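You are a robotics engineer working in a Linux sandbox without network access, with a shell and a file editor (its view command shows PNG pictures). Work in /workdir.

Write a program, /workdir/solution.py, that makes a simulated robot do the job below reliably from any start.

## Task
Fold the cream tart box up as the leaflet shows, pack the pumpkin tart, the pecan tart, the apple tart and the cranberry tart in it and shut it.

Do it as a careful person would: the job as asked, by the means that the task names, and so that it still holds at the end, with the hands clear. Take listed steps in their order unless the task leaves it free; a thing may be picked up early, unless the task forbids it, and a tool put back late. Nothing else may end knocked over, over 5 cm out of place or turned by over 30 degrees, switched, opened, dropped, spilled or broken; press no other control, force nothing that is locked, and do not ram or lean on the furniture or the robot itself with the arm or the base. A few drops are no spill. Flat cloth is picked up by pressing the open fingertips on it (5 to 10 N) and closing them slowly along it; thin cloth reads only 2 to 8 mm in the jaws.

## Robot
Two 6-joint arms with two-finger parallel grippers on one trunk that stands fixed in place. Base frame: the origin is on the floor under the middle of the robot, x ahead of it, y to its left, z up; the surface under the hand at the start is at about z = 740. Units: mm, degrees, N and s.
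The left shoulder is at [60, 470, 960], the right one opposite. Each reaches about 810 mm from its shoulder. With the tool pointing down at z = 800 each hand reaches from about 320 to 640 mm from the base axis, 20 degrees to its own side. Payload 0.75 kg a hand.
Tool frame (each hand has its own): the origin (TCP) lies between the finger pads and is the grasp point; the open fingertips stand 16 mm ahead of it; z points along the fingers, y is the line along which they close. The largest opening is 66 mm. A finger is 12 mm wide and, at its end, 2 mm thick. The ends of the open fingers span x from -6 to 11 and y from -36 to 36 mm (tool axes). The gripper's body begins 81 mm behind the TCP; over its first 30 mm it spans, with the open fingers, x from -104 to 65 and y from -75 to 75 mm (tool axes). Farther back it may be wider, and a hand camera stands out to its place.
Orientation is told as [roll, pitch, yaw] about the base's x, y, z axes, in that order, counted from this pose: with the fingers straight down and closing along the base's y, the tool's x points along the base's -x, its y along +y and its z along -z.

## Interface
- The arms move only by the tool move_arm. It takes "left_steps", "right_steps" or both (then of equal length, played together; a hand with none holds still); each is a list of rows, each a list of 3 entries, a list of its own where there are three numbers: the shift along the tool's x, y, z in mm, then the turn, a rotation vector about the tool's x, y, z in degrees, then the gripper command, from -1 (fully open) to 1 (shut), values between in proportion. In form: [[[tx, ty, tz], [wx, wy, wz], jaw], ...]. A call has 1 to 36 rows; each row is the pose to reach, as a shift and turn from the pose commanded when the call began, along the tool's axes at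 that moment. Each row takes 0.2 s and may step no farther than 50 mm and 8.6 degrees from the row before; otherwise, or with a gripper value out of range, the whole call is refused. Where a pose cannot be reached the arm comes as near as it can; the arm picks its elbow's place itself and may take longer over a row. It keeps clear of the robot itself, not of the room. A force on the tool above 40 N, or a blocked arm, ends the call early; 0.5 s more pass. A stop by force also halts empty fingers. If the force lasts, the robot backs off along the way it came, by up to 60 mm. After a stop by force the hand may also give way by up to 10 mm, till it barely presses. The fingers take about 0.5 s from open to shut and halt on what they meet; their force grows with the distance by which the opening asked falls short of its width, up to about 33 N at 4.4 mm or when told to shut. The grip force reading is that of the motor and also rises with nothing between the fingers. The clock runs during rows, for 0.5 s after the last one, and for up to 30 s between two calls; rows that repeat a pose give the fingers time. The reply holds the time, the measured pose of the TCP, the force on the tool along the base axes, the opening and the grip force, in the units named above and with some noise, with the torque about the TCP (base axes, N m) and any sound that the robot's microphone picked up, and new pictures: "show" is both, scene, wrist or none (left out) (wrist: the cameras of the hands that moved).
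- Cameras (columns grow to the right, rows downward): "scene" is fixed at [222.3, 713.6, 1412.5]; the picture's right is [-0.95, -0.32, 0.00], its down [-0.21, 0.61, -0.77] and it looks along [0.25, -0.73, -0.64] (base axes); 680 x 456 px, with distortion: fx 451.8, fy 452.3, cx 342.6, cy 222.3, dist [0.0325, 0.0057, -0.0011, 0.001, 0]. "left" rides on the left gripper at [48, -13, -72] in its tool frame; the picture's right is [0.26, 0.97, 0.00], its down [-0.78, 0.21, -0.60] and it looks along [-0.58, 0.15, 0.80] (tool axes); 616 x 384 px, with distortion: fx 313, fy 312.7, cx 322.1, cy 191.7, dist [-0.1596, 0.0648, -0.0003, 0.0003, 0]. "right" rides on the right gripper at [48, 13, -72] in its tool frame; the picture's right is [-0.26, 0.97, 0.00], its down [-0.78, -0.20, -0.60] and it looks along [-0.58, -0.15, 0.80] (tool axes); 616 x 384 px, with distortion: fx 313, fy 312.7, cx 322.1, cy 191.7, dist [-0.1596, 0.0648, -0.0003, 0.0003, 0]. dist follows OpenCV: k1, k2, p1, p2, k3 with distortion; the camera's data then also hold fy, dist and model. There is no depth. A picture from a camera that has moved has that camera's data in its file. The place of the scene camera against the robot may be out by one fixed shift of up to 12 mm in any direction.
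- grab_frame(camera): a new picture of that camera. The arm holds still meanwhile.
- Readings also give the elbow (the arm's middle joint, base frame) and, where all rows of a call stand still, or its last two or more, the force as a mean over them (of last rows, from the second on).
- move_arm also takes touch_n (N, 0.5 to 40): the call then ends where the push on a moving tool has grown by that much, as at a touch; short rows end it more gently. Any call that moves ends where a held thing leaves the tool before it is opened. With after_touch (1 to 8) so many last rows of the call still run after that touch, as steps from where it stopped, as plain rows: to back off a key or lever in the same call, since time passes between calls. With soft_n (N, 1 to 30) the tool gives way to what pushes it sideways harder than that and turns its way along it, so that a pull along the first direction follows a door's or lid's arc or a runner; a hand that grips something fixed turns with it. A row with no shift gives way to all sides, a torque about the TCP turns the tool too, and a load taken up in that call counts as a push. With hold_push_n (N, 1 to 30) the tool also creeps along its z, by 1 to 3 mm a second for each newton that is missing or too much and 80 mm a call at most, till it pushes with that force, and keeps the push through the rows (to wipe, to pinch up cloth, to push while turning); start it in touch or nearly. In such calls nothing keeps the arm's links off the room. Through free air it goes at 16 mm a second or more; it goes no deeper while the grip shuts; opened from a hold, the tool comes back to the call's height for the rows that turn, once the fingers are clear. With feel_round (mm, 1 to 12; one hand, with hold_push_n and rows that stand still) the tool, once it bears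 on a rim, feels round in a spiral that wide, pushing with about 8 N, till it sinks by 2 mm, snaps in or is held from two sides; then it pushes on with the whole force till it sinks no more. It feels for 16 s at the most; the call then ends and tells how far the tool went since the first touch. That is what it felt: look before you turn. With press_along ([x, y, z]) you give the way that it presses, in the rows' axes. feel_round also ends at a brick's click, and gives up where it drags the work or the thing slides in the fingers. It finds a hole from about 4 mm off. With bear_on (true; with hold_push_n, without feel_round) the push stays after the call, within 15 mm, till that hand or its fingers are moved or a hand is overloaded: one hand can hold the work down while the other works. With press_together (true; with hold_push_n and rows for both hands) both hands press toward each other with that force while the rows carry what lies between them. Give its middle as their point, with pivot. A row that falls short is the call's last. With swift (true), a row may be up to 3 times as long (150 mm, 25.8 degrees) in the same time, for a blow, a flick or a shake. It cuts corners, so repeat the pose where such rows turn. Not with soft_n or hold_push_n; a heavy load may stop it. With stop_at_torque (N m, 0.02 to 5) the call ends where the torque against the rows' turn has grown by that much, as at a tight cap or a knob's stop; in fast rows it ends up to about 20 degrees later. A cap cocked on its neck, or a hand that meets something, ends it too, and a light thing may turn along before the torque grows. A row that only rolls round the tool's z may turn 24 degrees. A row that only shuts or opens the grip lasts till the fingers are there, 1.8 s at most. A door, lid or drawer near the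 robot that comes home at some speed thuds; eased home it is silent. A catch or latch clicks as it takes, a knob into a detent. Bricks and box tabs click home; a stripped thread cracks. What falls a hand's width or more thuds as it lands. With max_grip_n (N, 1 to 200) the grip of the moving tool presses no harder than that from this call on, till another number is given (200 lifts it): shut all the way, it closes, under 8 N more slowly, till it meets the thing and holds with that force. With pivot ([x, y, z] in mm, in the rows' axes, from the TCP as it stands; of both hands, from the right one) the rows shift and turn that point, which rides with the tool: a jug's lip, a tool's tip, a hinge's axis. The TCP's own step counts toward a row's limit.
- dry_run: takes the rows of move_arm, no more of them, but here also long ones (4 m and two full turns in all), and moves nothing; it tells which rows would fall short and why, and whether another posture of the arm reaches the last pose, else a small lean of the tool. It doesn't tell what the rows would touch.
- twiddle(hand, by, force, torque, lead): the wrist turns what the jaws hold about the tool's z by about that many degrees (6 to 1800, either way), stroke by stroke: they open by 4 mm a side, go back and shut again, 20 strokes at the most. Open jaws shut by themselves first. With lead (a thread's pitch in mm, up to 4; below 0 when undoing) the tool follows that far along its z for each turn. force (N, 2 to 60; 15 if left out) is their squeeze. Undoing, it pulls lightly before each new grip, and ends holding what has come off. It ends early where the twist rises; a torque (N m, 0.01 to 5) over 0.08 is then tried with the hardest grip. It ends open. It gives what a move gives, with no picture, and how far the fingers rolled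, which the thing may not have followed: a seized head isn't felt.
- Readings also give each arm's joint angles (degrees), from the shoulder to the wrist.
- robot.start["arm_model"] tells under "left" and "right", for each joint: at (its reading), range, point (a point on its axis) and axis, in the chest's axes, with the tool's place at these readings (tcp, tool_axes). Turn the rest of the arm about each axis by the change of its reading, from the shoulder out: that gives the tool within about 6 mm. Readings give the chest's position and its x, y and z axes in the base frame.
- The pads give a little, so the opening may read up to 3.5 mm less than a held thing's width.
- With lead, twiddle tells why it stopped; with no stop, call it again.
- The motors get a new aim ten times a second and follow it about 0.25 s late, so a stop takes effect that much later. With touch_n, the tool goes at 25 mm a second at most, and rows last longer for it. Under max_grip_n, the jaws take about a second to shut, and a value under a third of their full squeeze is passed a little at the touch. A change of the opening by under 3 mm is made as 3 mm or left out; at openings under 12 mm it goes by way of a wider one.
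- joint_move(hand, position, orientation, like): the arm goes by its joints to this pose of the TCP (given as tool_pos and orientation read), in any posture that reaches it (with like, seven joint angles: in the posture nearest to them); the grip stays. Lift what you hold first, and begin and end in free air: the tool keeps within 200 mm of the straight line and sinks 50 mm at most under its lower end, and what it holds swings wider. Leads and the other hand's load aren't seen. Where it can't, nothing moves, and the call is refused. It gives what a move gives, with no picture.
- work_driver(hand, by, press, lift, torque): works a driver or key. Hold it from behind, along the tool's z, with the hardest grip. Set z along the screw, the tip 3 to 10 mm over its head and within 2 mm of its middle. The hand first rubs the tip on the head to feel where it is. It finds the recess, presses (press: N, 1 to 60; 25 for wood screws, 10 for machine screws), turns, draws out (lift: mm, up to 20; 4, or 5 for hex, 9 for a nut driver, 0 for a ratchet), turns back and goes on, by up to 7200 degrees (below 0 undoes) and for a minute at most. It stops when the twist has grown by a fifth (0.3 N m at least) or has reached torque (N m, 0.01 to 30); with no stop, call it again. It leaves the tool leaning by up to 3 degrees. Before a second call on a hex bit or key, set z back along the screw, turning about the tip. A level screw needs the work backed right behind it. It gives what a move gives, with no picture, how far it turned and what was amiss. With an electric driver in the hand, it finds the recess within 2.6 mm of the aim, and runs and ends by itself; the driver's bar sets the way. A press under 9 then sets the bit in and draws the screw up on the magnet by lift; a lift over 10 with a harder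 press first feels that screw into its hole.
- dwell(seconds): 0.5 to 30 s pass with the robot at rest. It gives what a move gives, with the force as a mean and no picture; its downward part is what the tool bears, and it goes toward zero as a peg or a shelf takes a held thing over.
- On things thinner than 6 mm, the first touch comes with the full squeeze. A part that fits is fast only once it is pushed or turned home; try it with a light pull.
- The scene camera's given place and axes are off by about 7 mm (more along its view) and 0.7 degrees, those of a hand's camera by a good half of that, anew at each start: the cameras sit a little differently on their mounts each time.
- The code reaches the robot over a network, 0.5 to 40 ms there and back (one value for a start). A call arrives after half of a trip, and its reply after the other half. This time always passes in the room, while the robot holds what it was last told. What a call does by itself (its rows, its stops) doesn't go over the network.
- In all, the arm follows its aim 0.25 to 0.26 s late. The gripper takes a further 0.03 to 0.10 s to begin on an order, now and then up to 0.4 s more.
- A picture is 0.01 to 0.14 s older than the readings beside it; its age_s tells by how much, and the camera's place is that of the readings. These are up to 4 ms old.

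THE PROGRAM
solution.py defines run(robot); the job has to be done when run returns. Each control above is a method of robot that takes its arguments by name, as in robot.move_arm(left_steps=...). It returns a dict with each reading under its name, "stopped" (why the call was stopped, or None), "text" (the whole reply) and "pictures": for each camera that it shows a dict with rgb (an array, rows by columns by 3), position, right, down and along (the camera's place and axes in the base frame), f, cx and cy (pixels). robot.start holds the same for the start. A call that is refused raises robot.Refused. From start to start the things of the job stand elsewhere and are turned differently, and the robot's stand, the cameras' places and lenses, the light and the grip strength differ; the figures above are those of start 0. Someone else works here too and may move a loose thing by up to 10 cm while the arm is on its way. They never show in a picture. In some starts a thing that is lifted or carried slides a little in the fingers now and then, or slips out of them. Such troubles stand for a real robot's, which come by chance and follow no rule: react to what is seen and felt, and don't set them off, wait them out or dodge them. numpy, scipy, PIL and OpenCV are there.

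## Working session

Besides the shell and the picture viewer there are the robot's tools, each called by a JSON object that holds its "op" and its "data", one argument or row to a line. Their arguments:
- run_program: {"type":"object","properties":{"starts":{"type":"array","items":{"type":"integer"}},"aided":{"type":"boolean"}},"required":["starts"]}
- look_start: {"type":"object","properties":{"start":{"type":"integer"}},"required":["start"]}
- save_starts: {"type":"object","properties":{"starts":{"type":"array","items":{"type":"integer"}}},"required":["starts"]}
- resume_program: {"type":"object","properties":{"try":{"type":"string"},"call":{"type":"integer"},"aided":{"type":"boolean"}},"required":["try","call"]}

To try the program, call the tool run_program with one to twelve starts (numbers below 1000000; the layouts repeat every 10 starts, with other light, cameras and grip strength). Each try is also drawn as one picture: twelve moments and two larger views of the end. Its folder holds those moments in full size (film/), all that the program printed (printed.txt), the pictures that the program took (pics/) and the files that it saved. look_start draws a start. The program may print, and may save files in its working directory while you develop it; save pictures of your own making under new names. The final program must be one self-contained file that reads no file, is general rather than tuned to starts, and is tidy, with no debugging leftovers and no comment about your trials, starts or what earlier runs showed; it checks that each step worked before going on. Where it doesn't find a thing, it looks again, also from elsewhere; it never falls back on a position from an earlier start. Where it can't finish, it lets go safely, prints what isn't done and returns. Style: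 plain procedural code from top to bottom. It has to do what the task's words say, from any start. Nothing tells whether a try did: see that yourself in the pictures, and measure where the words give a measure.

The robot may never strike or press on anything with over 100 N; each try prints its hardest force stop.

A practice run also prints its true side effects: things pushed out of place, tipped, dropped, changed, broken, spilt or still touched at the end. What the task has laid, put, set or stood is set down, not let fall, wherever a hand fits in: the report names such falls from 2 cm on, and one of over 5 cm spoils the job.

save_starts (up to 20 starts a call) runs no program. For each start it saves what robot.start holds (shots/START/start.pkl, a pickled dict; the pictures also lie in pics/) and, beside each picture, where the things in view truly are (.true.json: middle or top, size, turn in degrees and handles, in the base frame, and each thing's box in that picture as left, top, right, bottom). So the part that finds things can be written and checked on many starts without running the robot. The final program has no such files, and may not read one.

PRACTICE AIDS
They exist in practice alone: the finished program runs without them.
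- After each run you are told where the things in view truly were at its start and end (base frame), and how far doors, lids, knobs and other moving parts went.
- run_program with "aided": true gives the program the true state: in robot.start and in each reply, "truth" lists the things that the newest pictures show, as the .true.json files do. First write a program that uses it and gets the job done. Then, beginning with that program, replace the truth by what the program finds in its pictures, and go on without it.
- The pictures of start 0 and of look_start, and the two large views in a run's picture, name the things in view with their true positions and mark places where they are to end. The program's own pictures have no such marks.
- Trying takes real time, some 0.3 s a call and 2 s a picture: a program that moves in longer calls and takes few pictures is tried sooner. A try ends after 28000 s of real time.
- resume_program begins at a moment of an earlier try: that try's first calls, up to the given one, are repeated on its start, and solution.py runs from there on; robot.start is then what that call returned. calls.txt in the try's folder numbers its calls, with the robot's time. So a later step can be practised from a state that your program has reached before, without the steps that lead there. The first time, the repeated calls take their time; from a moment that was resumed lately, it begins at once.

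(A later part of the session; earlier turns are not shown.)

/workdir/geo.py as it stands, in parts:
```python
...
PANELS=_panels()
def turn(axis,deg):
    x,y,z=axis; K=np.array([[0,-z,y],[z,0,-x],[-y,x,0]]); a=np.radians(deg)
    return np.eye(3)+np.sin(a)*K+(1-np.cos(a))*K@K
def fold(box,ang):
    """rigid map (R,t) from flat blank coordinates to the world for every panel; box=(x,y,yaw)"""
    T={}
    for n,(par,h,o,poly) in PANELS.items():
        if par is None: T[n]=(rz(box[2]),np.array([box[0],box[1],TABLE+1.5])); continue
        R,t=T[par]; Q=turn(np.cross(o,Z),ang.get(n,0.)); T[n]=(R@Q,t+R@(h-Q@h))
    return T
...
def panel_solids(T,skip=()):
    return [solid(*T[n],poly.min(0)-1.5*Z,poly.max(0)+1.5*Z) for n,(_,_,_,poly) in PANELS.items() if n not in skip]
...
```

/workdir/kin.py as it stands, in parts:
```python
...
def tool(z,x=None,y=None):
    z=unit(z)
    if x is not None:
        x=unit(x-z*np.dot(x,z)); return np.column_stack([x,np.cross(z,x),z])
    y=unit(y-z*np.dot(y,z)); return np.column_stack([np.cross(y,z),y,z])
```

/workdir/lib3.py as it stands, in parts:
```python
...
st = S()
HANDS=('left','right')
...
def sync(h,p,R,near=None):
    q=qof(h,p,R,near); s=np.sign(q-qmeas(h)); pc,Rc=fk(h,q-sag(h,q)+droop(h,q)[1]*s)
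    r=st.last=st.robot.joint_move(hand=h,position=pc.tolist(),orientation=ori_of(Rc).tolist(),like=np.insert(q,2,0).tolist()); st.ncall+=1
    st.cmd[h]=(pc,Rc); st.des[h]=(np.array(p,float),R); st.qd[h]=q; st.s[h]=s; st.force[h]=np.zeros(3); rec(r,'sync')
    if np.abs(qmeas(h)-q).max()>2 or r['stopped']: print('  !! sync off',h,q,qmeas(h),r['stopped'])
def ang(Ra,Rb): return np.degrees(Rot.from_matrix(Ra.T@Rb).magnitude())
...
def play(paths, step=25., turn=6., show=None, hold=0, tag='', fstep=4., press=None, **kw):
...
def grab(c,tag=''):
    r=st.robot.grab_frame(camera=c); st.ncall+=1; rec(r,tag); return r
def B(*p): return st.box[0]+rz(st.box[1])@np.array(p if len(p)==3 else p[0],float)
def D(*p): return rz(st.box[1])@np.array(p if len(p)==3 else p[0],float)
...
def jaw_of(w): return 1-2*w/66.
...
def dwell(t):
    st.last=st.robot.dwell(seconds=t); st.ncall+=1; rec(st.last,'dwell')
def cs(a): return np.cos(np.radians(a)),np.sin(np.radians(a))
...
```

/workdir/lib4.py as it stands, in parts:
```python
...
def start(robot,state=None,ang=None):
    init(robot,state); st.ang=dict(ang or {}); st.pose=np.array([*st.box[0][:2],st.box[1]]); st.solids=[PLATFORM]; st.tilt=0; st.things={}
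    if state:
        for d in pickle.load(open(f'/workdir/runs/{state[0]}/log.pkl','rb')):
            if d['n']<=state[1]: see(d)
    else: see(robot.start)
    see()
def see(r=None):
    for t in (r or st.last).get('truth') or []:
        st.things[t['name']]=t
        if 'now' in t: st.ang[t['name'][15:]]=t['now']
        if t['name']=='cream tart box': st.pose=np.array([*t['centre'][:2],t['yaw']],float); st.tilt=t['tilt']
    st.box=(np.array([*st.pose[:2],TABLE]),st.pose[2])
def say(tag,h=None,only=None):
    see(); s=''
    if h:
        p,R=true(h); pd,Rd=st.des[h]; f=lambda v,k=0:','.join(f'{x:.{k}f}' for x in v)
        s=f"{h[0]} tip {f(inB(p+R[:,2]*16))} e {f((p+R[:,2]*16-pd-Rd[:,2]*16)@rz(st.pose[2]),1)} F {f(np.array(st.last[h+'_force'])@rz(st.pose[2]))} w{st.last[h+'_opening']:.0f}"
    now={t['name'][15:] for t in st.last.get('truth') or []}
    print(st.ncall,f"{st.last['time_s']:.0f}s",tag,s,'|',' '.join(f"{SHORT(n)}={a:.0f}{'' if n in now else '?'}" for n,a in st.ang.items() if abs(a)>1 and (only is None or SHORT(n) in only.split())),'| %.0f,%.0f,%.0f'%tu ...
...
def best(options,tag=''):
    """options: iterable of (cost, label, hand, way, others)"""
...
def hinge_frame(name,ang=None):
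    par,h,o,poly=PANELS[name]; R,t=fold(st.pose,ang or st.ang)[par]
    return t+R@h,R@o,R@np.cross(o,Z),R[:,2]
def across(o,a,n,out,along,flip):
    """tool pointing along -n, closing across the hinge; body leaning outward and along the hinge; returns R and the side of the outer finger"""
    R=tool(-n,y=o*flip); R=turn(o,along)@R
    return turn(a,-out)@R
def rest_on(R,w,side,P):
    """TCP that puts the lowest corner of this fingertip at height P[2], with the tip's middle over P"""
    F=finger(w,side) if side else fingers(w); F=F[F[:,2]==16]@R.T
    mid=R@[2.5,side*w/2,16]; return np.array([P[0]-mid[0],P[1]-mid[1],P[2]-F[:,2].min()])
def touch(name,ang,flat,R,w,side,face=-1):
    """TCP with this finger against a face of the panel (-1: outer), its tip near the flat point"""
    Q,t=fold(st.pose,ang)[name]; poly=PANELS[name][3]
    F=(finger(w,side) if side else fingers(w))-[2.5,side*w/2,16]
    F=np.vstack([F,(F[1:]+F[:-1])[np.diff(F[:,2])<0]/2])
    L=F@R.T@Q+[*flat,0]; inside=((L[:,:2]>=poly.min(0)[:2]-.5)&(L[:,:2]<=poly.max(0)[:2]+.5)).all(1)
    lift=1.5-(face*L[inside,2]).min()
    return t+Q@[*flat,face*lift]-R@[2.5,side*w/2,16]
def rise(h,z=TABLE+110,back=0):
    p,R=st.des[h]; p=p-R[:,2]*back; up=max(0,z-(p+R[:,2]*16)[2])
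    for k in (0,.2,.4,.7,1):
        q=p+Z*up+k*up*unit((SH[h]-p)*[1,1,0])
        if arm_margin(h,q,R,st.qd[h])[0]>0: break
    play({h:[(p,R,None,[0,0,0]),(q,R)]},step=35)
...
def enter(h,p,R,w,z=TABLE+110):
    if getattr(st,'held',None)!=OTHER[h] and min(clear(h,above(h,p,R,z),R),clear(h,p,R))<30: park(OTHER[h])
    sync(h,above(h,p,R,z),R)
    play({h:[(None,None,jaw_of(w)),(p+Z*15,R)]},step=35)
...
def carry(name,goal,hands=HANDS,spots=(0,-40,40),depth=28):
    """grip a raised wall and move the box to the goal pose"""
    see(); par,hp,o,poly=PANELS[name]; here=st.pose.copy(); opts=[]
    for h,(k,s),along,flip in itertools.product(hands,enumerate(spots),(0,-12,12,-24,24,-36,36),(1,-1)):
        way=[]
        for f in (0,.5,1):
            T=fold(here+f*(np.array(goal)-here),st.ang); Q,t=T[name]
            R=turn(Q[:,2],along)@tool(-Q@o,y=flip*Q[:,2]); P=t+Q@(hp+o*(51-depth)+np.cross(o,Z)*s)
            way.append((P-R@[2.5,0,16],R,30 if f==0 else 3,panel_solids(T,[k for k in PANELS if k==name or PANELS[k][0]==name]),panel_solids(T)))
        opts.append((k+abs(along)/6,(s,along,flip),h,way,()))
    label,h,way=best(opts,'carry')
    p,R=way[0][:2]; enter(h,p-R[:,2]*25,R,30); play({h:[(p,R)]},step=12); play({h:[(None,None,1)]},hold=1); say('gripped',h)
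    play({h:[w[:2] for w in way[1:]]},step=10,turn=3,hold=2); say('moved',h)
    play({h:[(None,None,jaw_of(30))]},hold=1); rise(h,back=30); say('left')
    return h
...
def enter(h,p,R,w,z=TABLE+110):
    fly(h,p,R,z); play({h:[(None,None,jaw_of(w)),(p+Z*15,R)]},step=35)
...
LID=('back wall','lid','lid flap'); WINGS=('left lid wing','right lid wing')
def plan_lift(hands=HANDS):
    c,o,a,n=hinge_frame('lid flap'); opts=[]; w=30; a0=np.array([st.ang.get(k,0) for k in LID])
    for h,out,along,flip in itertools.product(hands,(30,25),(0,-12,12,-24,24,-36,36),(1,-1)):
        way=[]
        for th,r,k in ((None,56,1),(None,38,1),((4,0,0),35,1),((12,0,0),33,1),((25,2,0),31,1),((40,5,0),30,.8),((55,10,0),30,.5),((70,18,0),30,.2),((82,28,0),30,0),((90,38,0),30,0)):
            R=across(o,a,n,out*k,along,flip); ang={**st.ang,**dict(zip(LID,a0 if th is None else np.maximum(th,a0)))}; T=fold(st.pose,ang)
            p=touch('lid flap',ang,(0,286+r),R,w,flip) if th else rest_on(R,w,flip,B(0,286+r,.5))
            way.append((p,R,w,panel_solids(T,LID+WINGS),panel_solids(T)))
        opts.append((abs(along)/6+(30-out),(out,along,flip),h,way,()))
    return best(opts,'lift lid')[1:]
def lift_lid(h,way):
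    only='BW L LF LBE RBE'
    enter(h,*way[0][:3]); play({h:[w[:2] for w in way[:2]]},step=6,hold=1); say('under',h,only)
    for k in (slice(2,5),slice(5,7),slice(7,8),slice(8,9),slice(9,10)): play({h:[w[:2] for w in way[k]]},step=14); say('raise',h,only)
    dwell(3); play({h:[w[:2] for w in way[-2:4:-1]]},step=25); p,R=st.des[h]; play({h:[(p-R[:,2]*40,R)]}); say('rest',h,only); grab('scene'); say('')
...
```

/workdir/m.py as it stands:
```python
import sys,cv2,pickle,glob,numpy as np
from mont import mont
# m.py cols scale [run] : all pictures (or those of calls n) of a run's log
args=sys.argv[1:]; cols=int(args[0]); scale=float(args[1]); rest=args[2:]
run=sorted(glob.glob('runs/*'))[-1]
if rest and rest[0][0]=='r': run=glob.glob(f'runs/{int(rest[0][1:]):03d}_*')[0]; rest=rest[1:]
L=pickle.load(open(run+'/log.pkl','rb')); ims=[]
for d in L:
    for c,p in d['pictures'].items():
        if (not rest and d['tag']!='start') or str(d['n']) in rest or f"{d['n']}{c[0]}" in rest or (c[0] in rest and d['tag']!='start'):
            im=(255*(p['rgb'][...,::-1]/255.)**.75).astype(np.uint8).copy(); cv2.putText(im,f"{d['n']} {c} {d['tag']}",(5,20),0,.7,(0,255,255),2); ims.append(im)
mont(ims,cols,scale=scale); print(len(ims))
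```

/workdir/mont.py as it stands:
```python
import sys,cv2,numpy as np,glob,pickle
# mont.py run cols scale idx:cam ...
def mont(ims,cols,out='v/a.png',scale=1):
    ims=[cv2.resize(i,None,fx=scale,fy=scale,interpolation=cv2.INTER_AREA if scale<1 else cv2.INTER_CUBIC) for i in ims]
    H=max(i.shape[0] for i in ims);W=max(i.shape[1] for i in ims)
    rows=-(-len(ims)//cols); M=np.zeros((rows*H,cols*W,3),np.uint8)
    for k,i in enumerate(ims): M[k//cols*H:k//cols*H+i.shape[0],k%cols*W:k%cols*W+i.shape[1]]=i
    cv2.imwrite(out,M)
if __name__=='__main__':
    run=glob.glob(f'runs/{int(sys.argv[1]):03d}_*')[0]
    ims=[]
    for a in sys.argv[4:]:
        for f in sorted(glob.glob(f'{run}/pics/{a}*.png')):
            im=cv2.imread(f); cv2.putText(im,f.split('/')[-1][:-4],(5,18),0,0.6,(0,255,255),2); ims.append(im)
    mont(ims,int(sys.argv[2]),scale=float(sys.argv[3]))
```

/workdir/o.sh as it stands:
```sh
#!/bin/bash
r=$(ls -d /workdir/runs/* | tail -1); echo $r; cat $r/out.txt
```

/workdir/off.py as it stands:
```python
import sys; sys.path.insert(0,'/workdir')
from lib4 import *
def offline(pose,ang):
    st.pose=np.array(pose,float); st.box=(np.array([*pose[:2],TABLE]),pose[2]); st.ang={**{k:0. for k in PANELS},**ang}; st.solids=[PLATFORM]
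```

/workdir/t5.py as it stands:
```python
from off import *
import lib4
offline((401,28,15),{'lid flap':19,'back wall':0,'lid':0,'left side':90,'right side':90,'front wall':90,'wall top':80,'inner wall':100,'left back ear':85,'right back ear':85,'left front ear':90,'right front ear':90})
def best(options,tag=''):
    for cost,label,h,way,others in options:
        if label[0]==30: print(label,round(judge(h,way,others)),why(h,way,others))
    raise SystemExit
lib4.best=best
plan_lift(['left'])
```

```bash
cd /workdir; python - <<'E'
s=open('lib4.py').read()
s=s.replace("((40,5,0),30,.8),((55,10,0),30,.5),((70,18,0),30,.2),((82,28,0),30,0),((90,38,0),30,0)","((40,5,0),30,1),((55,10,0),30,1),((70,18,0),30,1),((82,28,0),30,1),((90,38,0),30,1)")
s=s.replace("play({h:[(None,None,1)]},hold=1); say('gripped',h)\n    play({h:[w[:2] for w in way[1:]]},step=10,turn=3,hold=2); say('moved',h); st.held=h","play({h:[(None,None,1)]},hold=1); say('gripped',h)\n    play({h:[w[:2] for w in way[1:]]},step=10,turn=3,hold=2); play({h:[(None,None,None,-12*Z)]}); say('moved',h); st.held=h")
open('lib4.py','w').write(s)
E
python t5.py
```

```text
(30, 0, 1) 27 {}
(30, 0, -1) -50 {'room': (-3, 0), 'q6': (12, 4)}
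(30, -12, 1) 12 {'sing': (12, 3)}
(30, -12, -1) -50 {'room': (-13, 0), 'sing': (12, 3), 'q6': (8, 4)}
(30, 12, 1) 30 {}
(30, 12, -1) -50 {'q6': (-4, 5)}
(30, -24, 1) -50 {'room': (13, 0), 'sing': (-12, 4)}
(30, -24, -1) -50 {'room': (-18, 2), 'q4': (12, 1), 'sing': (-13, 4)}
(30, 24, 1) 18 {}
(30, 24, -1) -50 {'q6': (-13, 5)}
(30, -36, 1) -50 {'room': (-6, 0), 'q4': (10, 0), 'q6': (-17, 4), 'sing': (13, 4)}
(30, -36, -1) -16 {'room': (-16, 0), 'q4': (14, 0), 'sing': (15, 4)}
(30, 36, 1) -102 {'reach': (-8, 9)}
(30, 36, -1) -50 {'q6': (-17, 5), 'reach': (-5, 9)}
```

```bash
cd /workdir; cat >> lib4.py <<'E'
def clamp_way(name,states,flat,z,flip,skip):
    """poses of a hand that holds a panel by its faces while the hinges go through the states"""
    way=[]; R0_=tool(z,y=flip*Z)
    for k,s in enumerate([states[0]]+states):
        T=fold(st.pose,{**st.ang,**s}); Q,t=T[name]; R=Q@R0_
        way.append((t+Q@[*flat,0]-R@[2.5,0,16+(38 if k==0 else 0)],R,30 if k<2 else 3,panel_solids(T,skip),panel_solids(T)))
    return way
def plan_wing(name,top,h='left'):
    sg=PANELS[name][2][0]; opts=[]
    for psi,flip in itertools.product((0,10,20,30),(1,-1)):
        opts.append((psi/3,(psi,flip),h,clamp_way(name,[{name:a} for a in np.linspace(st.ang.get(name,0),top,8)],(sg*(77.7+28),249),[-sg*cs(psi)[1],-cs(psi)[0],0],flip,(name,'lid flap')),()))
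    return best(opts,'fold '+name)[1:]
def plan_flap(top,h='left'):
    opts=[]; a0=np.array([st.ang[k] for k in LID])
    for psi,flip,bw in itertools.product((0,15,-15,30,-30,45,-45),(1,-1),(40,25,10)):
        opts.append((abs(psi)/5+(40-bw)/5,(psi,flip,bw),h,clamp_way('lid flap',[dict(zip(LID,a0+f*([bw,10,top]-a0))) for f in np.linspace(0,1,8)],(0,286+20),[cs(psi)[1],-cs(psi)[0],0],flip,('lid flap',)),()))
    return best(opts,'fold flap')[1:]
def clamp_fold(h,way,wait=3):
    only='BW L LF LLW RLW'
    sync(h,way[0][0]-way[0][1][:,2]*15,way[0][1]); play({h:[(None,None,jaw_of(30)),way[0][:2],way[1][:2]]},step=14); play({h:[(None,None,1)]},hold=1); say('clamped',h,only)
    play({h:[w[:2] for w in way[2:6]]},step=12,turn=7); say('half',h,only); play({h:[w[:2] for w in way[6:]]},step=12,turn=7,hold=1); say('over',h,only)
    dwell(wait); play({h:[w[:2] for w in way[-2:4:-1]]},step=14,turn=8); play({h:[(None,None,jaw_of(25))]}); p,R=st.des[h]; play({h:[(p-R[:,2]*50,R)]}); say('rest',h,only)
E
cat > solution.py <<'E'
import sys; sys.path.insert(0,'/workdir')
from lib4 import *
@guard
def run(robot):
    start(robot,('056_start0',231)); say('start'); st.held=h='right'
    play({h:[(None,None,None,-12*Z)]},hold=1); say('down',h)
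    lift_lid(*plan_lift(['left']))
    for n in WINGS: see(); clamp_fold(*plan_wing(n,140)); grab('scene')
    see(); clamp_fold(*plan_flap(120)); grab('scene'); say('')
E
```

```text
(no output)
```

{"op": "resume_program", "data": {
  "try": "056_start0",
  "call": 231,
  "aided": true
}}

```text
start 0: the program ran to its end; ended at 712 s after 13 calls; force stops 0; side effects: tart box front is still touched; tart box inner is still touched; picture: runs/057_start0/film.png
truly, at the start (base frame, mm): cream tart box middle [425.0, 19.0, 741.0], turned 13.0 degrees; pumpkin tart middle [360.0, -273.0, 762.0], turned -77.0 degrees; cream tart box inside top [424.0, 21.0, 743.0], turned 13.0 degrees; pecan tart middle [379.0, -356.0, 762.0], turned -37.0 degrees; apple tart middle [454.0, -252.0, 762.0], turned 3.0 degrees; cranberry tart middle [472.0, -335.0, 762.0], turned 43.0 degrees; cream tart box left side middle [321.0, -5.0, 741.0], turned to 0.0 degrees (shut 90.0, open 0.0); cream tart box left front ear middle [345.0, -110.0, 741.0], turned to -0.0 degrees (shut 90.0, open 0.0); cream tart box left back ear middle [296.0, 99.0, 741.0], turned to 0.0 degrees (shut 90.0, open 0.0); cream tart box front wall middle [449.0, -85.0, 741.0], turned to -0.0 degrees (shut 90.0, open 0.0); cream tart box back wall middle [400.0, 124.0, 741.0], turned to -0.0 degrees (shut 90.0, open 0.0); cream tart box wall top middle [456.0, -113.0, 741.0], turned to -0.0 degrees (shut 90.0, open 0.0); cream tart box inner wall middle [463.0, -141.0, 741.0], turned to -0.0 degrees (shut 90.0, open 0.0); cream tart box left lid wing middle [282.0, 204.0, 741.0], turned to 0.0 degrees (shut 90.0, open 0.0); serving board middle [416.0, -304.0, 746.0], turned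 -77.0 degrees; cream tart box right side middle [529.0, 44.0, 741.0], turned to -0.0 degrees (shut 90.0, open 0.0)
truly, at the end (base frame, mm): cream tart box middle [400.0, 29.0, 742.0], turned 15.0 degrees; pumpkin tart middle [360.0, -273.0, 762.0], turned -77.0 degrees; cream tart box inside top [399.0, 30.0, 743.0], turned 15.0 degrees; pecan tart middle [379.0, -356.0, 762.0], turned -37.0 degrees; cranberry tart middle [472.0, -335.0, 762.0], turned 43.0 degrees; cream tart box inner wall middle [420.0, -44.0, 769.0], turned to 100.9 degrees (shut 90.0, open 0.0); cream tart box front wall middle [421.0, -50.0, 767.0], turned to 90.0 degrees (shut 90.0, open 0.0); cream tart box wall top middle [420.0, -47.0, 793.0], turned to 79.6 degrees (shut 90.0, open 0.0); cream tart box left front ear middle [370.0, -61.0, 767.0], turned to 89.6 degrees (shut 90.0, open 0.0); cream tart box right front ear middle [471.0, -34.0, 768.0], turned to 89.6 degrees (shut 90.0, open 0.0); cream tart box left side middle [321.0, 7.0, 768.0], turned to 90.1 degrees (shut 90.0, open 0.0); cream tart box right side middle [479.0, 50.0, 768.0], turned to 88.8 degrees (shut 90.0, open 0.0); cream tart box left back ear middle [328.0, 91.0, 768.0], turned to 88.3 degrees (shut 90.0, open 0.0); cream tart box right back ear middle [430.0, 129.0, 768.0], turned to 67.6 degrees (shut 90.0, open 0.0); cream tart box back wall middle [372.0, 132.0, 742.0], turned to -1.2 degrees (shut 90.0, open 0.0); cream tart box lid flap middle [321.0, 320.0, 776.0], turned to 19.2 degrees (shut 90.0, open 0.0)
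truly, parts that move: cream tart box left side turns from 90 (shut) to 0 (open) degrees: 0 at the start, 0 to 90.4 on the way, 90.1 at the end; cream tart box left front ear turns from 90 (shut) to 0 (open) degrees: -0 at the start, -0 to 89.9 on the way, 89.6 at the end; cream tart box left back ear turns from 90 (shut) to 0 (open) degrees: 0 at the start, -30.2 to 153.6 on the way, 88.3 at the end; cream tart box front wall turns from 90 (shut) to 0 (open) degrees: -0 at the start, -0 to 90.4 on the way, 90 at the end; cream tart box back wall turns from 90 (shut) to 0 (open) degrees: -0 at the start, -1.7 to 0.3 on the way, -1.2 at the end; cream tart box wall top turns from 90 (shut) to 0 (open) degrees: -0 at the start, -0 to 79.6 on the way, 79.6 at the end; cream tart box inner wall turns from 90 (shut) to 0 (open) degrees: -0 at the start, -0 to 101.3 on the way, 100.9 at the end; cream tart box left lid wing turns from 90 (shut) to 0 (open) degrees: 0 at the start, 0 to 0 on the way, 0 at the end
```

```bash
cd /workdir; ./o.sh; python m.py 2 1
```

```text
/workdir/runs/057_start0
231 686s start  | WT=79 IW=101 FW=90 LFE=90 RS=90 LS=90 L=2 LF=19 RBE=67? LBE=88 RFE=90 | 401,28,15 t1
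232 688s down r tip -1,-77,21 e 0.7,-0.8,-0.6 F -1,-1,8 w8 | WT=79 IW=101 FW=90 LFE=90 RS=90 LS=90 LF=19 RBE=67? LBE=88 RFE=90 | 400,28,15 
   plan lift lid left (30, 12, 1) margin 30 
235 693s under l tip 2,312,10 e -0.4,0.9,0.0 F -2,2,2 w30 | LF=19 RBE=67? LBE=88? | 400,28,15 
236 696s raise l tip 2,277,119 e -0.7,1.4,-0.3 F 0,0,-3 w30 | L=18 LF=28 RBE=67? LBE=88? | 400,28,15 t1
237 699s raise l tip 2,168,220 e -0.1,0.1,1.0 F -3,4,-1 w30 | L=18? LF=28? BW=-2 RBE=68 LBE=88 | 400,28,15 
238 701s raise l tip 1,85,239 e -1.6,0.5,-0.2 F -2,2,-2 w30 | L=18? LF=28? BW=-2 RBE=68 LBE=88 | 400,28,15 
239 702s raise l tip 1,8,229 e -1.0,1.2,1.1 F -3,6,-0 w30 | L=18? LF=28? BW=-1 RBE=68 LBE=88 | 400,28,15 
240 704s raise l tip 1,-48,199 e -1.8,1.1,-0.8 F -4,6,-1 w30 | L=18? LF=28? BW=-1 RBE=68 LBE=88 | 400,28,15 
243 712s rest l tip 10,249,210 e -0.2,-0.4,0.0 F 0,-0,-2 w30 | L=18? LF=28? BW=-1 RBE=68 LBE=88 | 400,29,15 
244 712s   | WT=80 IW=101 FW=90 LFE=90 RS=89 LS=90 L=18? LF=28? BW=-1 RBE=68 LBE=88 RFE=90 | 400,29,15 
   plan fold left lid wing left (20, -1) margin -7 {'table': (-15, 1), 'room': (-18, 1), 'q5': (-7, 0), 'q4': (12, 2), 'body': (0, 8), 'finger': (4, 8)}
Traceback (most recent call last):
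  File "/workdir/lib3.py", line 130, in run
    try: f(robot)
         ~^^^^^^^
  File "solution.py", line 8, in run
    for n in WINGS: see(); clamp_fold(*plan_wing(n,140)); grab('scene')
                                       ~~~~~~~~~^^^^^^^
  File "/workdir/lib4.py", line 340, in plan_wing
    return best(opts,'fold '+name)[1:]
           ~~~~^^^^^^^^^^^^^^^^^^^
  File "/workdir/lib4.py", line 61, in best
    if top[1]<0: raise RuntimeError('no plan '+tag)
                 ^^^^^^^^^^^^^^^^^^^^^^^^^^^^^^^^^^
RuntimeError: no plan fold left lid wing
1
```

View /workdir/runs/057_start0/film.png

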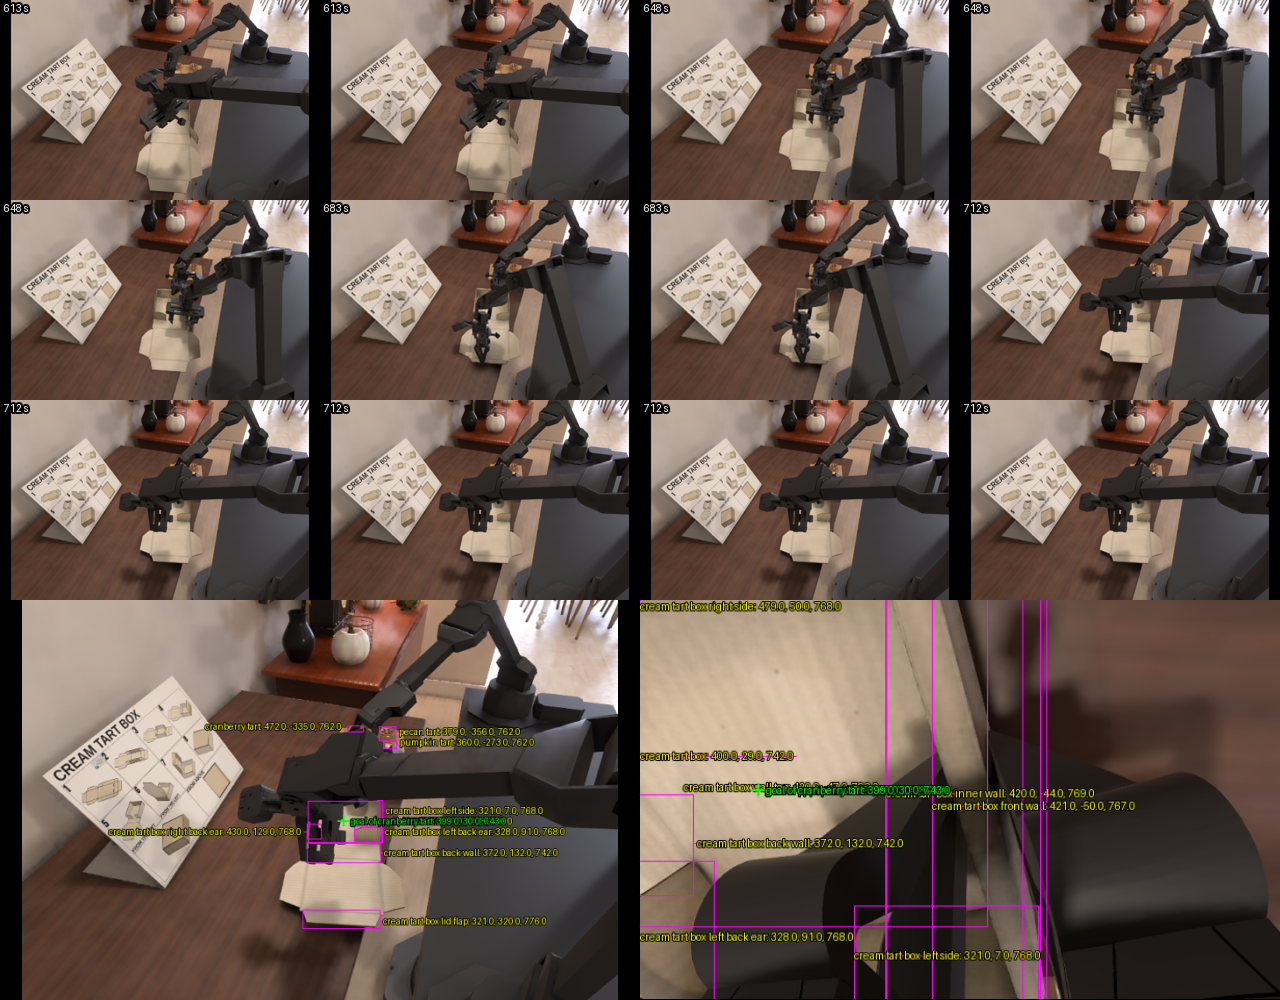

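```bash
cd /workdir; cat >> lib4.py <<'E'
def plan_lift(hands=HANDS):
    c,o,a,n=hinge_frame('lid flap'); opts=[]; w=40; a0=np.array([st.ang.get(k,0) for k in LID])
    for h,out,along,flip in itertools.product(hands,(45,38),(0,-12,12,-24,24,-36,36),(1,-1)):
        way=[]
        for th,r,k in ((None,56,1),(None,33,1),((4,0,0),26,1),((12,1,0),22,1),((25,4,0),20,1),((40,7,0),20,1),((55,12,0),22,1),((70,18,0),24,.9),((82,26,0),24,.8),((90,34,0),24,.8)):
            R=across(o,a,n,out*k,along,flip); ang={**st.ang,**dict(zip(LID,a0 if th is None else np.maximum(th,a0)))}; T=fold(st.pose,ang)
            p=touch('lid flap',ang,(0,286+r),R,w,flip) if th else rest_on(R,w,flip,B(0,286+r,.5))
            way.append((p,R,w,panel_solids(T,LID+WINGS),panel_solids(T)))
        opts.append((abs(along)/6+(45-out),(out,along,flip),h,way,()))
    return best(opts,'lift lid')[1:]
def plan_ear(name,top,hands=HANDS):
    side,hp,o,_=PANELS[name]; opts=[]; a0=st.ang.get(name,0); c,out,a,n=hinge_frame(side); away=D(o); sg=np.sign(hp[0])
    for h,lean,tilt,yaw,flip,w in itertools.product(hands,(28,20,12,4,36),(8,0,-8,-16),(0,20),(1,-1),(34,)):
        R=turn(np.cross(Z,away),lean)@rz(yaw*sg*o[1])@across(out,a,n,tilt,0,flip); way=[]
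        for th in [a0-18]+list(np.linspace(a0+5,top,9)):
            ang={**st.ang,name:th}
            if 0<th<110: ang[side]=max(ang[side],82)
            T=fold(st.pose,ang); p=touch(name,ang,(sg*103,o[1]*(78+46)),R,w,flip)
            way.append((p,R,w,panel_solids(T,[name,'floor','front wall','back wall']),panel_solids(T),T[name][0][:,2]*np.clip(th/35,0,2.5)))
        opts.append((abs(lean-28)/4+(8-tilt)/2+yaw/20,(lean,tilt,yaw,flip),h,[w[:5] for w in way],())); st.extra[(h,lean,tilt,yaw,flip)]=way
    label,h,way=best(opts,'fold '+name)
    return h,st.extra[(h,*label)]
def do_ear(h,way,wait=3):
    enter(h,*way[0][:3]); play({h:[way[0][:2]]+[(*w[:2],None,w[5]) for w in way[1:]]},step=10,hold=2); say('over',h)
    dwell(wait); play({h:[(*w[:2],None,w[5]*0) for w in way[-2:4:-1]]},step=14); rise(h); say('rest',h)
E
cat > solution.py <<'E'
import sys; sys.path.insert(0,'/workdir')
from lib4 import *
@guard
def run(robot):
    start(robot,('056_start0',231)); say('start'); st.held=h='right'
    play({h:[(None,None,None,-12*Z)]},hold=1); say('down',h)
    do_ear(*plan_ear('right back ear',152,['left']))
    lift_lid(*plan_lift(['left']))
    for n in WINGS: see(); clamp_fold(*plan_wing(n,140)); grab('scene')
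    see(); clamp_fold(*plan_flap(120)); grab('scene'); say('')
E
```

```text
(no output)
```

{"op": "resume_program", "data": {
  "try": "056_start0",
  "call": 231,
  "aided": true
}}

```text
start 0: the program ran to its end; ended at 726 s after 19 calls; force stops 0; side effects: tart box front is still touched; tart box inner is still touched; picture: runs/058_start0/film.png
truly, at the start (base frame, mm): cream tart box middle [425.0, 19.0, 741.0], turned 13.0 degrees; pumpkin tart middle [360.0, -273.0, 762.0], turned -77.0 degrees; cream tart box inside top [424.0, 21.0, 743.0], turned 13.0 degrees; pecan tart middle [379.0, -356.0, 762.0], turned -37.0 degrees; apple tart middle [454.0, -252.0, 762.0], turned 3.0 degrees; cranberry tart middle [472.0, -335.0, 762.0], turned 43.0 degrees; cream tart box left side middle [321.0, -5.0, 741.0], turned to 0.0 degrees (shut 90.0, open 0.0); cream tart box left front ear middle [345.0, -110.0, 741.0], turned to -0.0 degrees (shut 90.0, open 0.0); cream tart box left back ear middle [296.0, 99.0, 741.0], turned to 0.0 degrees (shut 90.0, open 0.0); cream tart box front wall middle [449.0, -85.0, 741.0], turned to -0.0 degrees (shut 90.0, open 0.0); cream tart box back wall middle [400.0, 124.0, 741.0], turned to -0.0 degrees (shut 90.0, open 0.0); cream tart box wall top middle [456.0, -113.0, 741.0], turned to -0.0 degrees (shut 90.0, open 0.0); cream tart box inner wall middle [463.0, -141.0, 741.0], turned to -0.0 degrees (shut 90.0, open 0.0); cream tart box left lid wing middle [282.0, 204.0, 741.0], turned to 0.0 degrees (shut 90.0, open 0.0); serving board middle [416.0, -304.0, 746.0], turned -77.0 degrees; cream tart box right side middle [529.0, 44.0, 741.0], turned to -0.0 degrees (shut 90.0,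 open 0.0)
truly, at the end (base frame, mm): cream tart box middle [400.0, 29.0, 741.0], turned 15.0 degrees; pumpkin tart middle [360.0, -273.0, 762.0], turned -77.0 degrees; cream tart box inside top [399.0, 30.0, 743.0], turned 15.0 degrees; pecan tart middle [379.0, -356.0, 762.0], turned -37.0 degrees; cranberry tart middle [472.0, -335.0, 762.0], turned 43.0 degrees; cream tart box inner wall middle [419.0, -44.0, 769.0], turned to 100.9 degrees (shut 90.0, open 0.0); cream tart box front wall middle [421.0, -50.0, 767.0], turned to 89.7 degrees (shut 90.0, open 0.0); cream tart box wall top middle [420.0, -47.0, 793.0], turned to 79.5 degrees (shut 90.0, open 0.0); cream tart box right front ear middle [471.0, -33.0, 767.0], turned to 89.6 degrees (shut 90.0, open 0.0); cream tart box lid flap middle [345.0, 233.0, 922.0], turned to 20.1 degrees (shut 90.0, open 0.0); cream tart box left side middle [321.0, 7.0, 767.0], turned to 90.1 degrees (shut 90.0, open 0.0); cream tart box right side middle [479.0, 50.0, 767.0], turned to 90.1 degrees (shut 90.0, open 0.0); cream tart box lid middle [357.0, 186.0, 839.0], turned to 13.7 degrees (shut 90.0, open 0.0); cream tart box left back ear middle [328.0, 91.0, 767.0], turned to 88.4 degrees (shut 90.0, open 0.0); cream tart box right lid wing middle [450.0, 213.0, 841.0], turned to 0.1 degrees (shut 90.0, open 0.0); cream tart box back wall middle [374.0, 126.0, 759.0], turned to 41.7 degrees (shut 90.0, open 0.0)
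truly, parts that move: cream tart box left side turns from 90 (shut) to 0 (open) degrees: 0 at the start, 0 to 90.1 on the way, 90.1 at the end; cream tart box left front ear turns from 90 (shut) to 0 (open) degrees: -0 at the start, -0 to -0 on the way, -0 at the end; cream tart box left back ear turns from 90 (shut) to 0 (open) degrees: 0 at the start, 0 to 90 on the way, 88.4 at the end; cream tart box front wall turns from 90 (shut) to 0 (open) degrees: -0 at the start, -0 to 90.4 on the way, 89.7 at the end; cream tart box back wall turns from 90 (shut) to 0 (open) degrees: -0 at the start, -0.6 to 90.5 on the way, 41.7 at the end; cream tart box wall top turns from 90 (shut) to 0 (open) degrees: -0 at the start, -0 to 79.5 on the way, 79.5 at the end; cream tart box inner wall turns from 90 (shut) to 0 (open) degrees: -0 at the start, -0 to 101.3 on the way, 100.9 at the end; cream tart box left lid wing turns from 90 (shut) to 0 (open) degrees: 0 at the start, 0 to 0 on the way, 0 at the end
```

```bash
cd /workdir; ./o.sh; python m.py 2 1
```

```text
/workdir/runs/058_start0
231 686s start  | WT=79 IW=101 FW=90 LFE=90? RS=90 LS=90 L=2 LF=19 RBE=67? LBE=88 | 401,28,15 t1
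232 688s down r tip -1,-78,22 e 0.3,-0.7,-0.2 F -3,-3,7 w8 | WT=79 IW=101 FW=90 LFE=90? RS=90 LS=90 LF=19 RBE=67? LBE=88 | 399,28,15 
   plan fold right back ear left (12, 8, 0, 1) margin 29 
235 696s over l tip 30,45,27 e 3.4,0.6,1.3 F -3,5,2 w34 | WT=79 IW=101 FW=90 LFE=90? RS=90 LS=90 LF=19 RBE=67? LBE=88 | 399,28,15 
238 702s rest l tip 16,72,109 e -0.1,-0.6,-1.1 F 0,-2,-3 w34 | WT=79 IW=101 FW=90 LFE=90? RS=90 LS=90 LF=19 RBE=67? LBE=88 | 399,28,15 
   plan lift lid left (45, 0, 1) margin 24 
241 708s under l tip 2,306,17 e -0.9,1.6,0.5 F -2,1,2 w40 | LF=19 RBE=67? LBE=88 | 399,28,15 
242 710s raise l tip 1,263,124 e -0.2,0.3,-1.3 F 1,1,-3 w40 | L=13 LF=21 BW=17 RBE=67? LBE=88 | 400,28,15 t1
243 713s raise l tip 2,160,220 e -0.0,0.3,-0.2 F -2,3,0 w40 | L=14 LF=21 BW=53 RBE=67? LBE=88 | 400,28,15 t1
244 715s raise l tip 1,85,239 e -0.2,1.4,0.4 F -3,4,-2 w40 | L=12 LF=21 BW=74 RBE=67? LBE=89 | 400,29,15 
245 717s raise l tip 3,13,229 e 1.6,1.3,-0.8 F -2,4,-1 w40 | L=15 LF=21 BW=90 RBE=67? LBE=90 | 400,29,15 
246 718s raise l tip 3,-36,207 e 1.9,2.4,-0.8 F -2,5,-1 w40 | L=32 LF=21 BW=90 RBE=67? LBE=90 | 400,29,15 
249 726s rest l tip 1,248,206 e -0.4,-0.6,-0.4 F 2,-2,-2 w40 | L=14 LF=20 BW=42 RBE=67? LBE=88 | 400,29,15 
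250 726s   | WT=80 IW=101 FW=90 LFE=90? RS=90 LS=90 L=14 LF=20 BW=42 RBE=67? LBE=88 | 400,29,15 
   plan fold left lid wing left (0, -1) margin -2 {'body': (6, 8), 'finger': (-2, 8)}
Traceback (most recent call last):
  File "/workdir/lib3.py", line 130, in run
    try: f(robot)
         ~^^^^^^^
  File "solution.py", line 9, in run
    for n in WINGS: see(); clamp_fold(*plan_wing(n,140)); grab('scene')
                                       ~~~~~~~~~^^^^^^^
  File "/workdir/lib4.py", line 340, in plan_wing
    return best(opts,'fold '+name)[1:]
           ~~~~^^^^^^^^^^^^^^^^^^^
  File "/workdir/lib4.py", line 61, in best
    if top[1]<0: raise RuntimeError('no plan '+tag)
                 ^^^^^^^^^^^^^^^^^^^^^^^^^^^^^^^^^^
RuntimeError: no plan fold left lid wing
1
```

```bash
cd /workdir; sed -i "s/(sg\*(77.7+28),249),\[-sg\*cs(psi)\[1\],-cs(psi)\[0\],0\],flip,(name,'lid flap'))/(sg*(77.7+30),249),[-sg*cs(psi)[1],-cs(psi)[0],0],flip,(name,'lid flap','lid'))/" lib4.py
cat > solution.py <<'E'
import sys; sys.path.insert(0,'/workdir')
from lib4 import *
@guard
def run(robot):
    start(robot,('058_start0',250)); say('start'); st.held=h='right'; st.ang['right back ear']=88
    for n in WINGS: see(); clamp_fold(*plan_wing(n,140)); grab('scene')
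    see(); clamp_fold(*plan_flap(120)); grab('scene'); say('')
E
```

```text
(no output)
```

{"op": "resume_program", "data": {
  "try": "058_start0",
  "call": 250,
  "aided": true
}}

```text
start 0: the program ran to its end; ended at 780 s after 27 calls; force stops 0; side effects: tart box front is still touched; tart box inner is still touched; tart box flap is still touched; picture: runs/059_start0/film.png
truly, at the start (base frame, mm): cream tart box middle [425.0, 19.0, 741.0], turned 13.0 degrees; pumpkin tart middle [360.0, -273.0, 762.0], turned -77.0 degrees; cream tart box inside top [424.0, 21.0, 743.0], turned 13.0 degrees; pecan tart middle [379.0, -356.0, 762.0], turned -37.0 degrees; apple tart middle [454.0, -252.0, 762.0], turned 3.0 degrees; cranberry tart middle [472.0, -335.0, 762.0], turned 43.0 degrees; cream tart box left side middle [321.0, -5.0, 741.0], turned to 0.0 degrees (shut 90.0, open 0.0); cream tart box left front ear middle [345.0, -110.0, 741.0], turned to -0.0 degrees (shut 90.0, open 0.0); cream tart box left back ear middle [296.0, 99.0, 741.0], turned to 0.0 degrees (shut 90.0, open 0.0); cream tart box front wall middle [449.0, -85.0, 741.0], turned to -0.0 degrees (shut 90.0, open 0.0); cream tart box back wall middle [400.0, 124.0, 741.0], turned to -0.0 degrees (shut 90.0, open 0.0); cream tart box wall top middle [456.0, -113.0, 741.0], turned to -0.0 degrees (shut 90.0, open 0.0); cream tart box inner wall middle [463.0, -141.0, 741.0], turned to -0.0 degrees (shut 90.0, open 0.0); cream tart box left lid wing middle [282.0, 204.0, 741.0], turned to 0.0 degrees (shut 90.0, open 0.0); serving board middle [416.0, -304.0, 746.0], turned -77.0 degrees; cream tart box right side middle [529.0, 44.0, 741.0], turned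 to -0.0 degrees (shut 90.0, open 0.0)
truly, at the end (base frame, mm): cream tart box middle [403.0, 26.0, 741.0], turned 15.0 degrees; pumpkin tart middle [360.0, -273.0, 762.0], turned -77.0 degrees; cream tart box inside top [403.0, 28.0, 743.0], turned 15.0 degrees; pecan tart middle [379.0, -356.0, 762.0], turned -37.0 degrees; cream tart box inner wall middle [422.0, -46.0, 769.0], turned to 100.9 degrees (shut 90.0, open 0.0); cream tart box front wall middle [424.0, -52.0, 767.0], turned to 90.0 degrees (shut 90.0, open 0.0); cream tart box lid flap middle [337.0, 277.0, 817.0], turned to 120.9 degrees (shut 90.0, open 0.0); cream tart box wall top middle [423.0, -49.0, 793.0], turned to 79.5 degrees (shut 90.0, open 0.0); cream tart box right front ear middle [474.0, -36.0, 767.0], turned to 89.6 degrees (shut 90.0, open 0.0); cream tart box lid middle [351.0, 223.0, 779.0], turned to 4.6 degrees (shut 90.0, open 0.0); cream tart box right lid wing middle [431.0, 241.0, 798.0], turned to 75.0 degrees (shut 90.0, open 0.0); cream tart box left lid wing middle [272.0, 199.0, 798.0], turned to 74.4 degrees (shut 90.0, open 0.0); cream tart box left side middle [325.0, 6.0, 767.0], turned to 90.1 degrees (shut 90.0, open 0.0); cream tart box right side middle [482.0, 47.0, 767.0], turned to 90.1 degrees (shut 90.0, open 0.0); cream tart box back wall middle [376.0, 129.0, 748.0], turned to 14.3 degrees (shut 90.0, open 0.0); cream tart box left back ear middle [332.0, 89.0, 767.0], turned to 88.4 degrees (shut 90.0, open 0.0)
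truly, parts that move: cream tart box left side turns from 90 (shut) to 0 (open) degrees: 0 at the start, 0 to 90.1 on the way, 90.1 at the end; cream tart box left front ear turns from 90 (shut) to 0 (open) degrees: -0 at the start, -0 to -0 on the way, -0 at the end; cream tart box left back ear turns from 90 (shut) to 0 (open) degrees: 0 at the start, 0 to 90 on the way, 88.4 at the end; cream tart box front wall turns from 90 (shut) to 0 (open) degrees: -0 at the start, -0 to 90.4 on the way, 90 at the end; cream tart box back wall turns from 90 (shut) to 0 (open) degrees: -0 at the start, -0.6 to 90.5 on the way, 14.3 at the end; cream tart box wall top turns from 90 (shut) to 0 (open) degrees: -0 at the start, -0 to 79.5 on the way, 79.5 at the end; cream tart box inner wall turns from 90 (shut) to 0 (open) degrees: -0 at the start, -0 to 101.3 on the way, 100.9 at the end; cream tart box left lid wing turns from 90 (shut) to 0 (open) degrees: 0 at the start, -0.1 to 131.1 on the way, 74.4 at the end
```

```bash
cd /workdir; ./o.sh; python m.py 2 1
```

```text
/workdir/runs/059_start0
250 726s start  | IW=101 FW=90 WT=80 LS=90 RS=90 LF=20 L=14 LBE=88 BW=42? RFE=90 | 400,29,15 
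   plan fold left lid wing left (0, 1) margin 6 {'body': (6, 5), 'q6': (12, 1)}
253 732s clamped l tip -109,186,132 e 0.8,0.1,0.6 F -1,4,3 w2 | LF=20 L=14 BW=42 | 400,29,15 
254 734s half l tip -85,161,149 e -2.2,0.0,-0.3 F -2,3,1 w2 | LF=6 L=15 BW=41 LLW=77 | 400,28,15 
255 737s over l tip -57,172,142 e -6.9,0.0,-0.9 F -2,5,4 w2 | LF=-25 L=11 BW=41? LLW=131 | 401,27,16 
259 745s rest l tip -81,192,191 e 0.3,-0.6,0.2 F 2,-3,-1 w25 | LF=-4 L=10 BW=42 LLW=74 | 402,26,16 
   plan fold right lid wing left (0, 1) margin 7 {'body': (7, 6)}
263 752s clamped l tip 105,194,126 e -0.3,1.1,-0.2 F -2,3,3 w2 | LF=-4 L=10 BW=42 LLW=74? | 402,26,16 
264 755s half l tip 81,175,142 e 1.8,1.2,-0.6 F 5,-2,-1 w2 | LF=-4 L=10 RLW=78 BW=42? LLW=74 | 402,26,15 
265 757s over l tip 60,187,135 e 7.6,6.1,-1.9 F 6,-1,-2 w3 | LF=-24 L=-1 RLW=130 BW=42? LLW=74 | 403,26,15 
269 765s rest l tip 77,204,180 e -0.5,-1.2,-1.9 F 3,-2,-2 w25 | LF=-4 L=1 RLW=75 BW=40 LLW=74? | 403,26,15 
   plan fold flap left (0, -1, 10) margin 28 
273 771s clamped l tip 2,252,145 e -0.1,-0.2,-1.7 F -2,2,2 w2 | LF=-4 L=1 RLW=75 BW=40 LLW=74 | 403,26,15 
274 774s half l tip 3,261,116 e 0.7,0.5,0.8 F -2,2,0 w2 | LF=65 L=5 RLW=75 BW=24 LLW=74 | 403,26,15 
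275 776s over l tip 3,262,75 e 0.4,1.0,-0.3 F -2,4,2 w2 | LF=121 L=5 RLW=75 BW=14 LLW=74 | 403,26,15 
Traceback (most recent call last):
  File "/workdir/lib3.py", line 130, in run
    try: f(robot)
         ~^^^^^^^
  File "solution.py", line 7, in run
    see(); clamp_fold(*plan_flap(120)); grab('scene'); say('')
           ~~~~~~~~~~^^^^^^^^^^^^^^^^^
  File "/workdir/lib4.py", line 350, in clamp_fold
    dwell(wait); play({h:[w[:2] for w in way[-2:4:-1]]},step=14,turn=8); play({h:[(None,None,jaw_of(25))]}); p,R=st.des[h]; play({h:[(p-R[:,2]*50,R)]}); say('rest',h,only)
                 ~~~~^^^^^^^^^^^^^^^^^^^^^^^^^^^^^^^^^^^^^^^^^^^^^^^^^^
  File "/workdir/lib3.py", line 82, in play
    r=st.last=st.robot.move_arm(**args,**kw); st.ncall+=1
              ~~~~~~~~~~~~~~~~~^^^^^^^^^^^^^
Refused: row 1 steps farther than a row can; nothing moved
2
```

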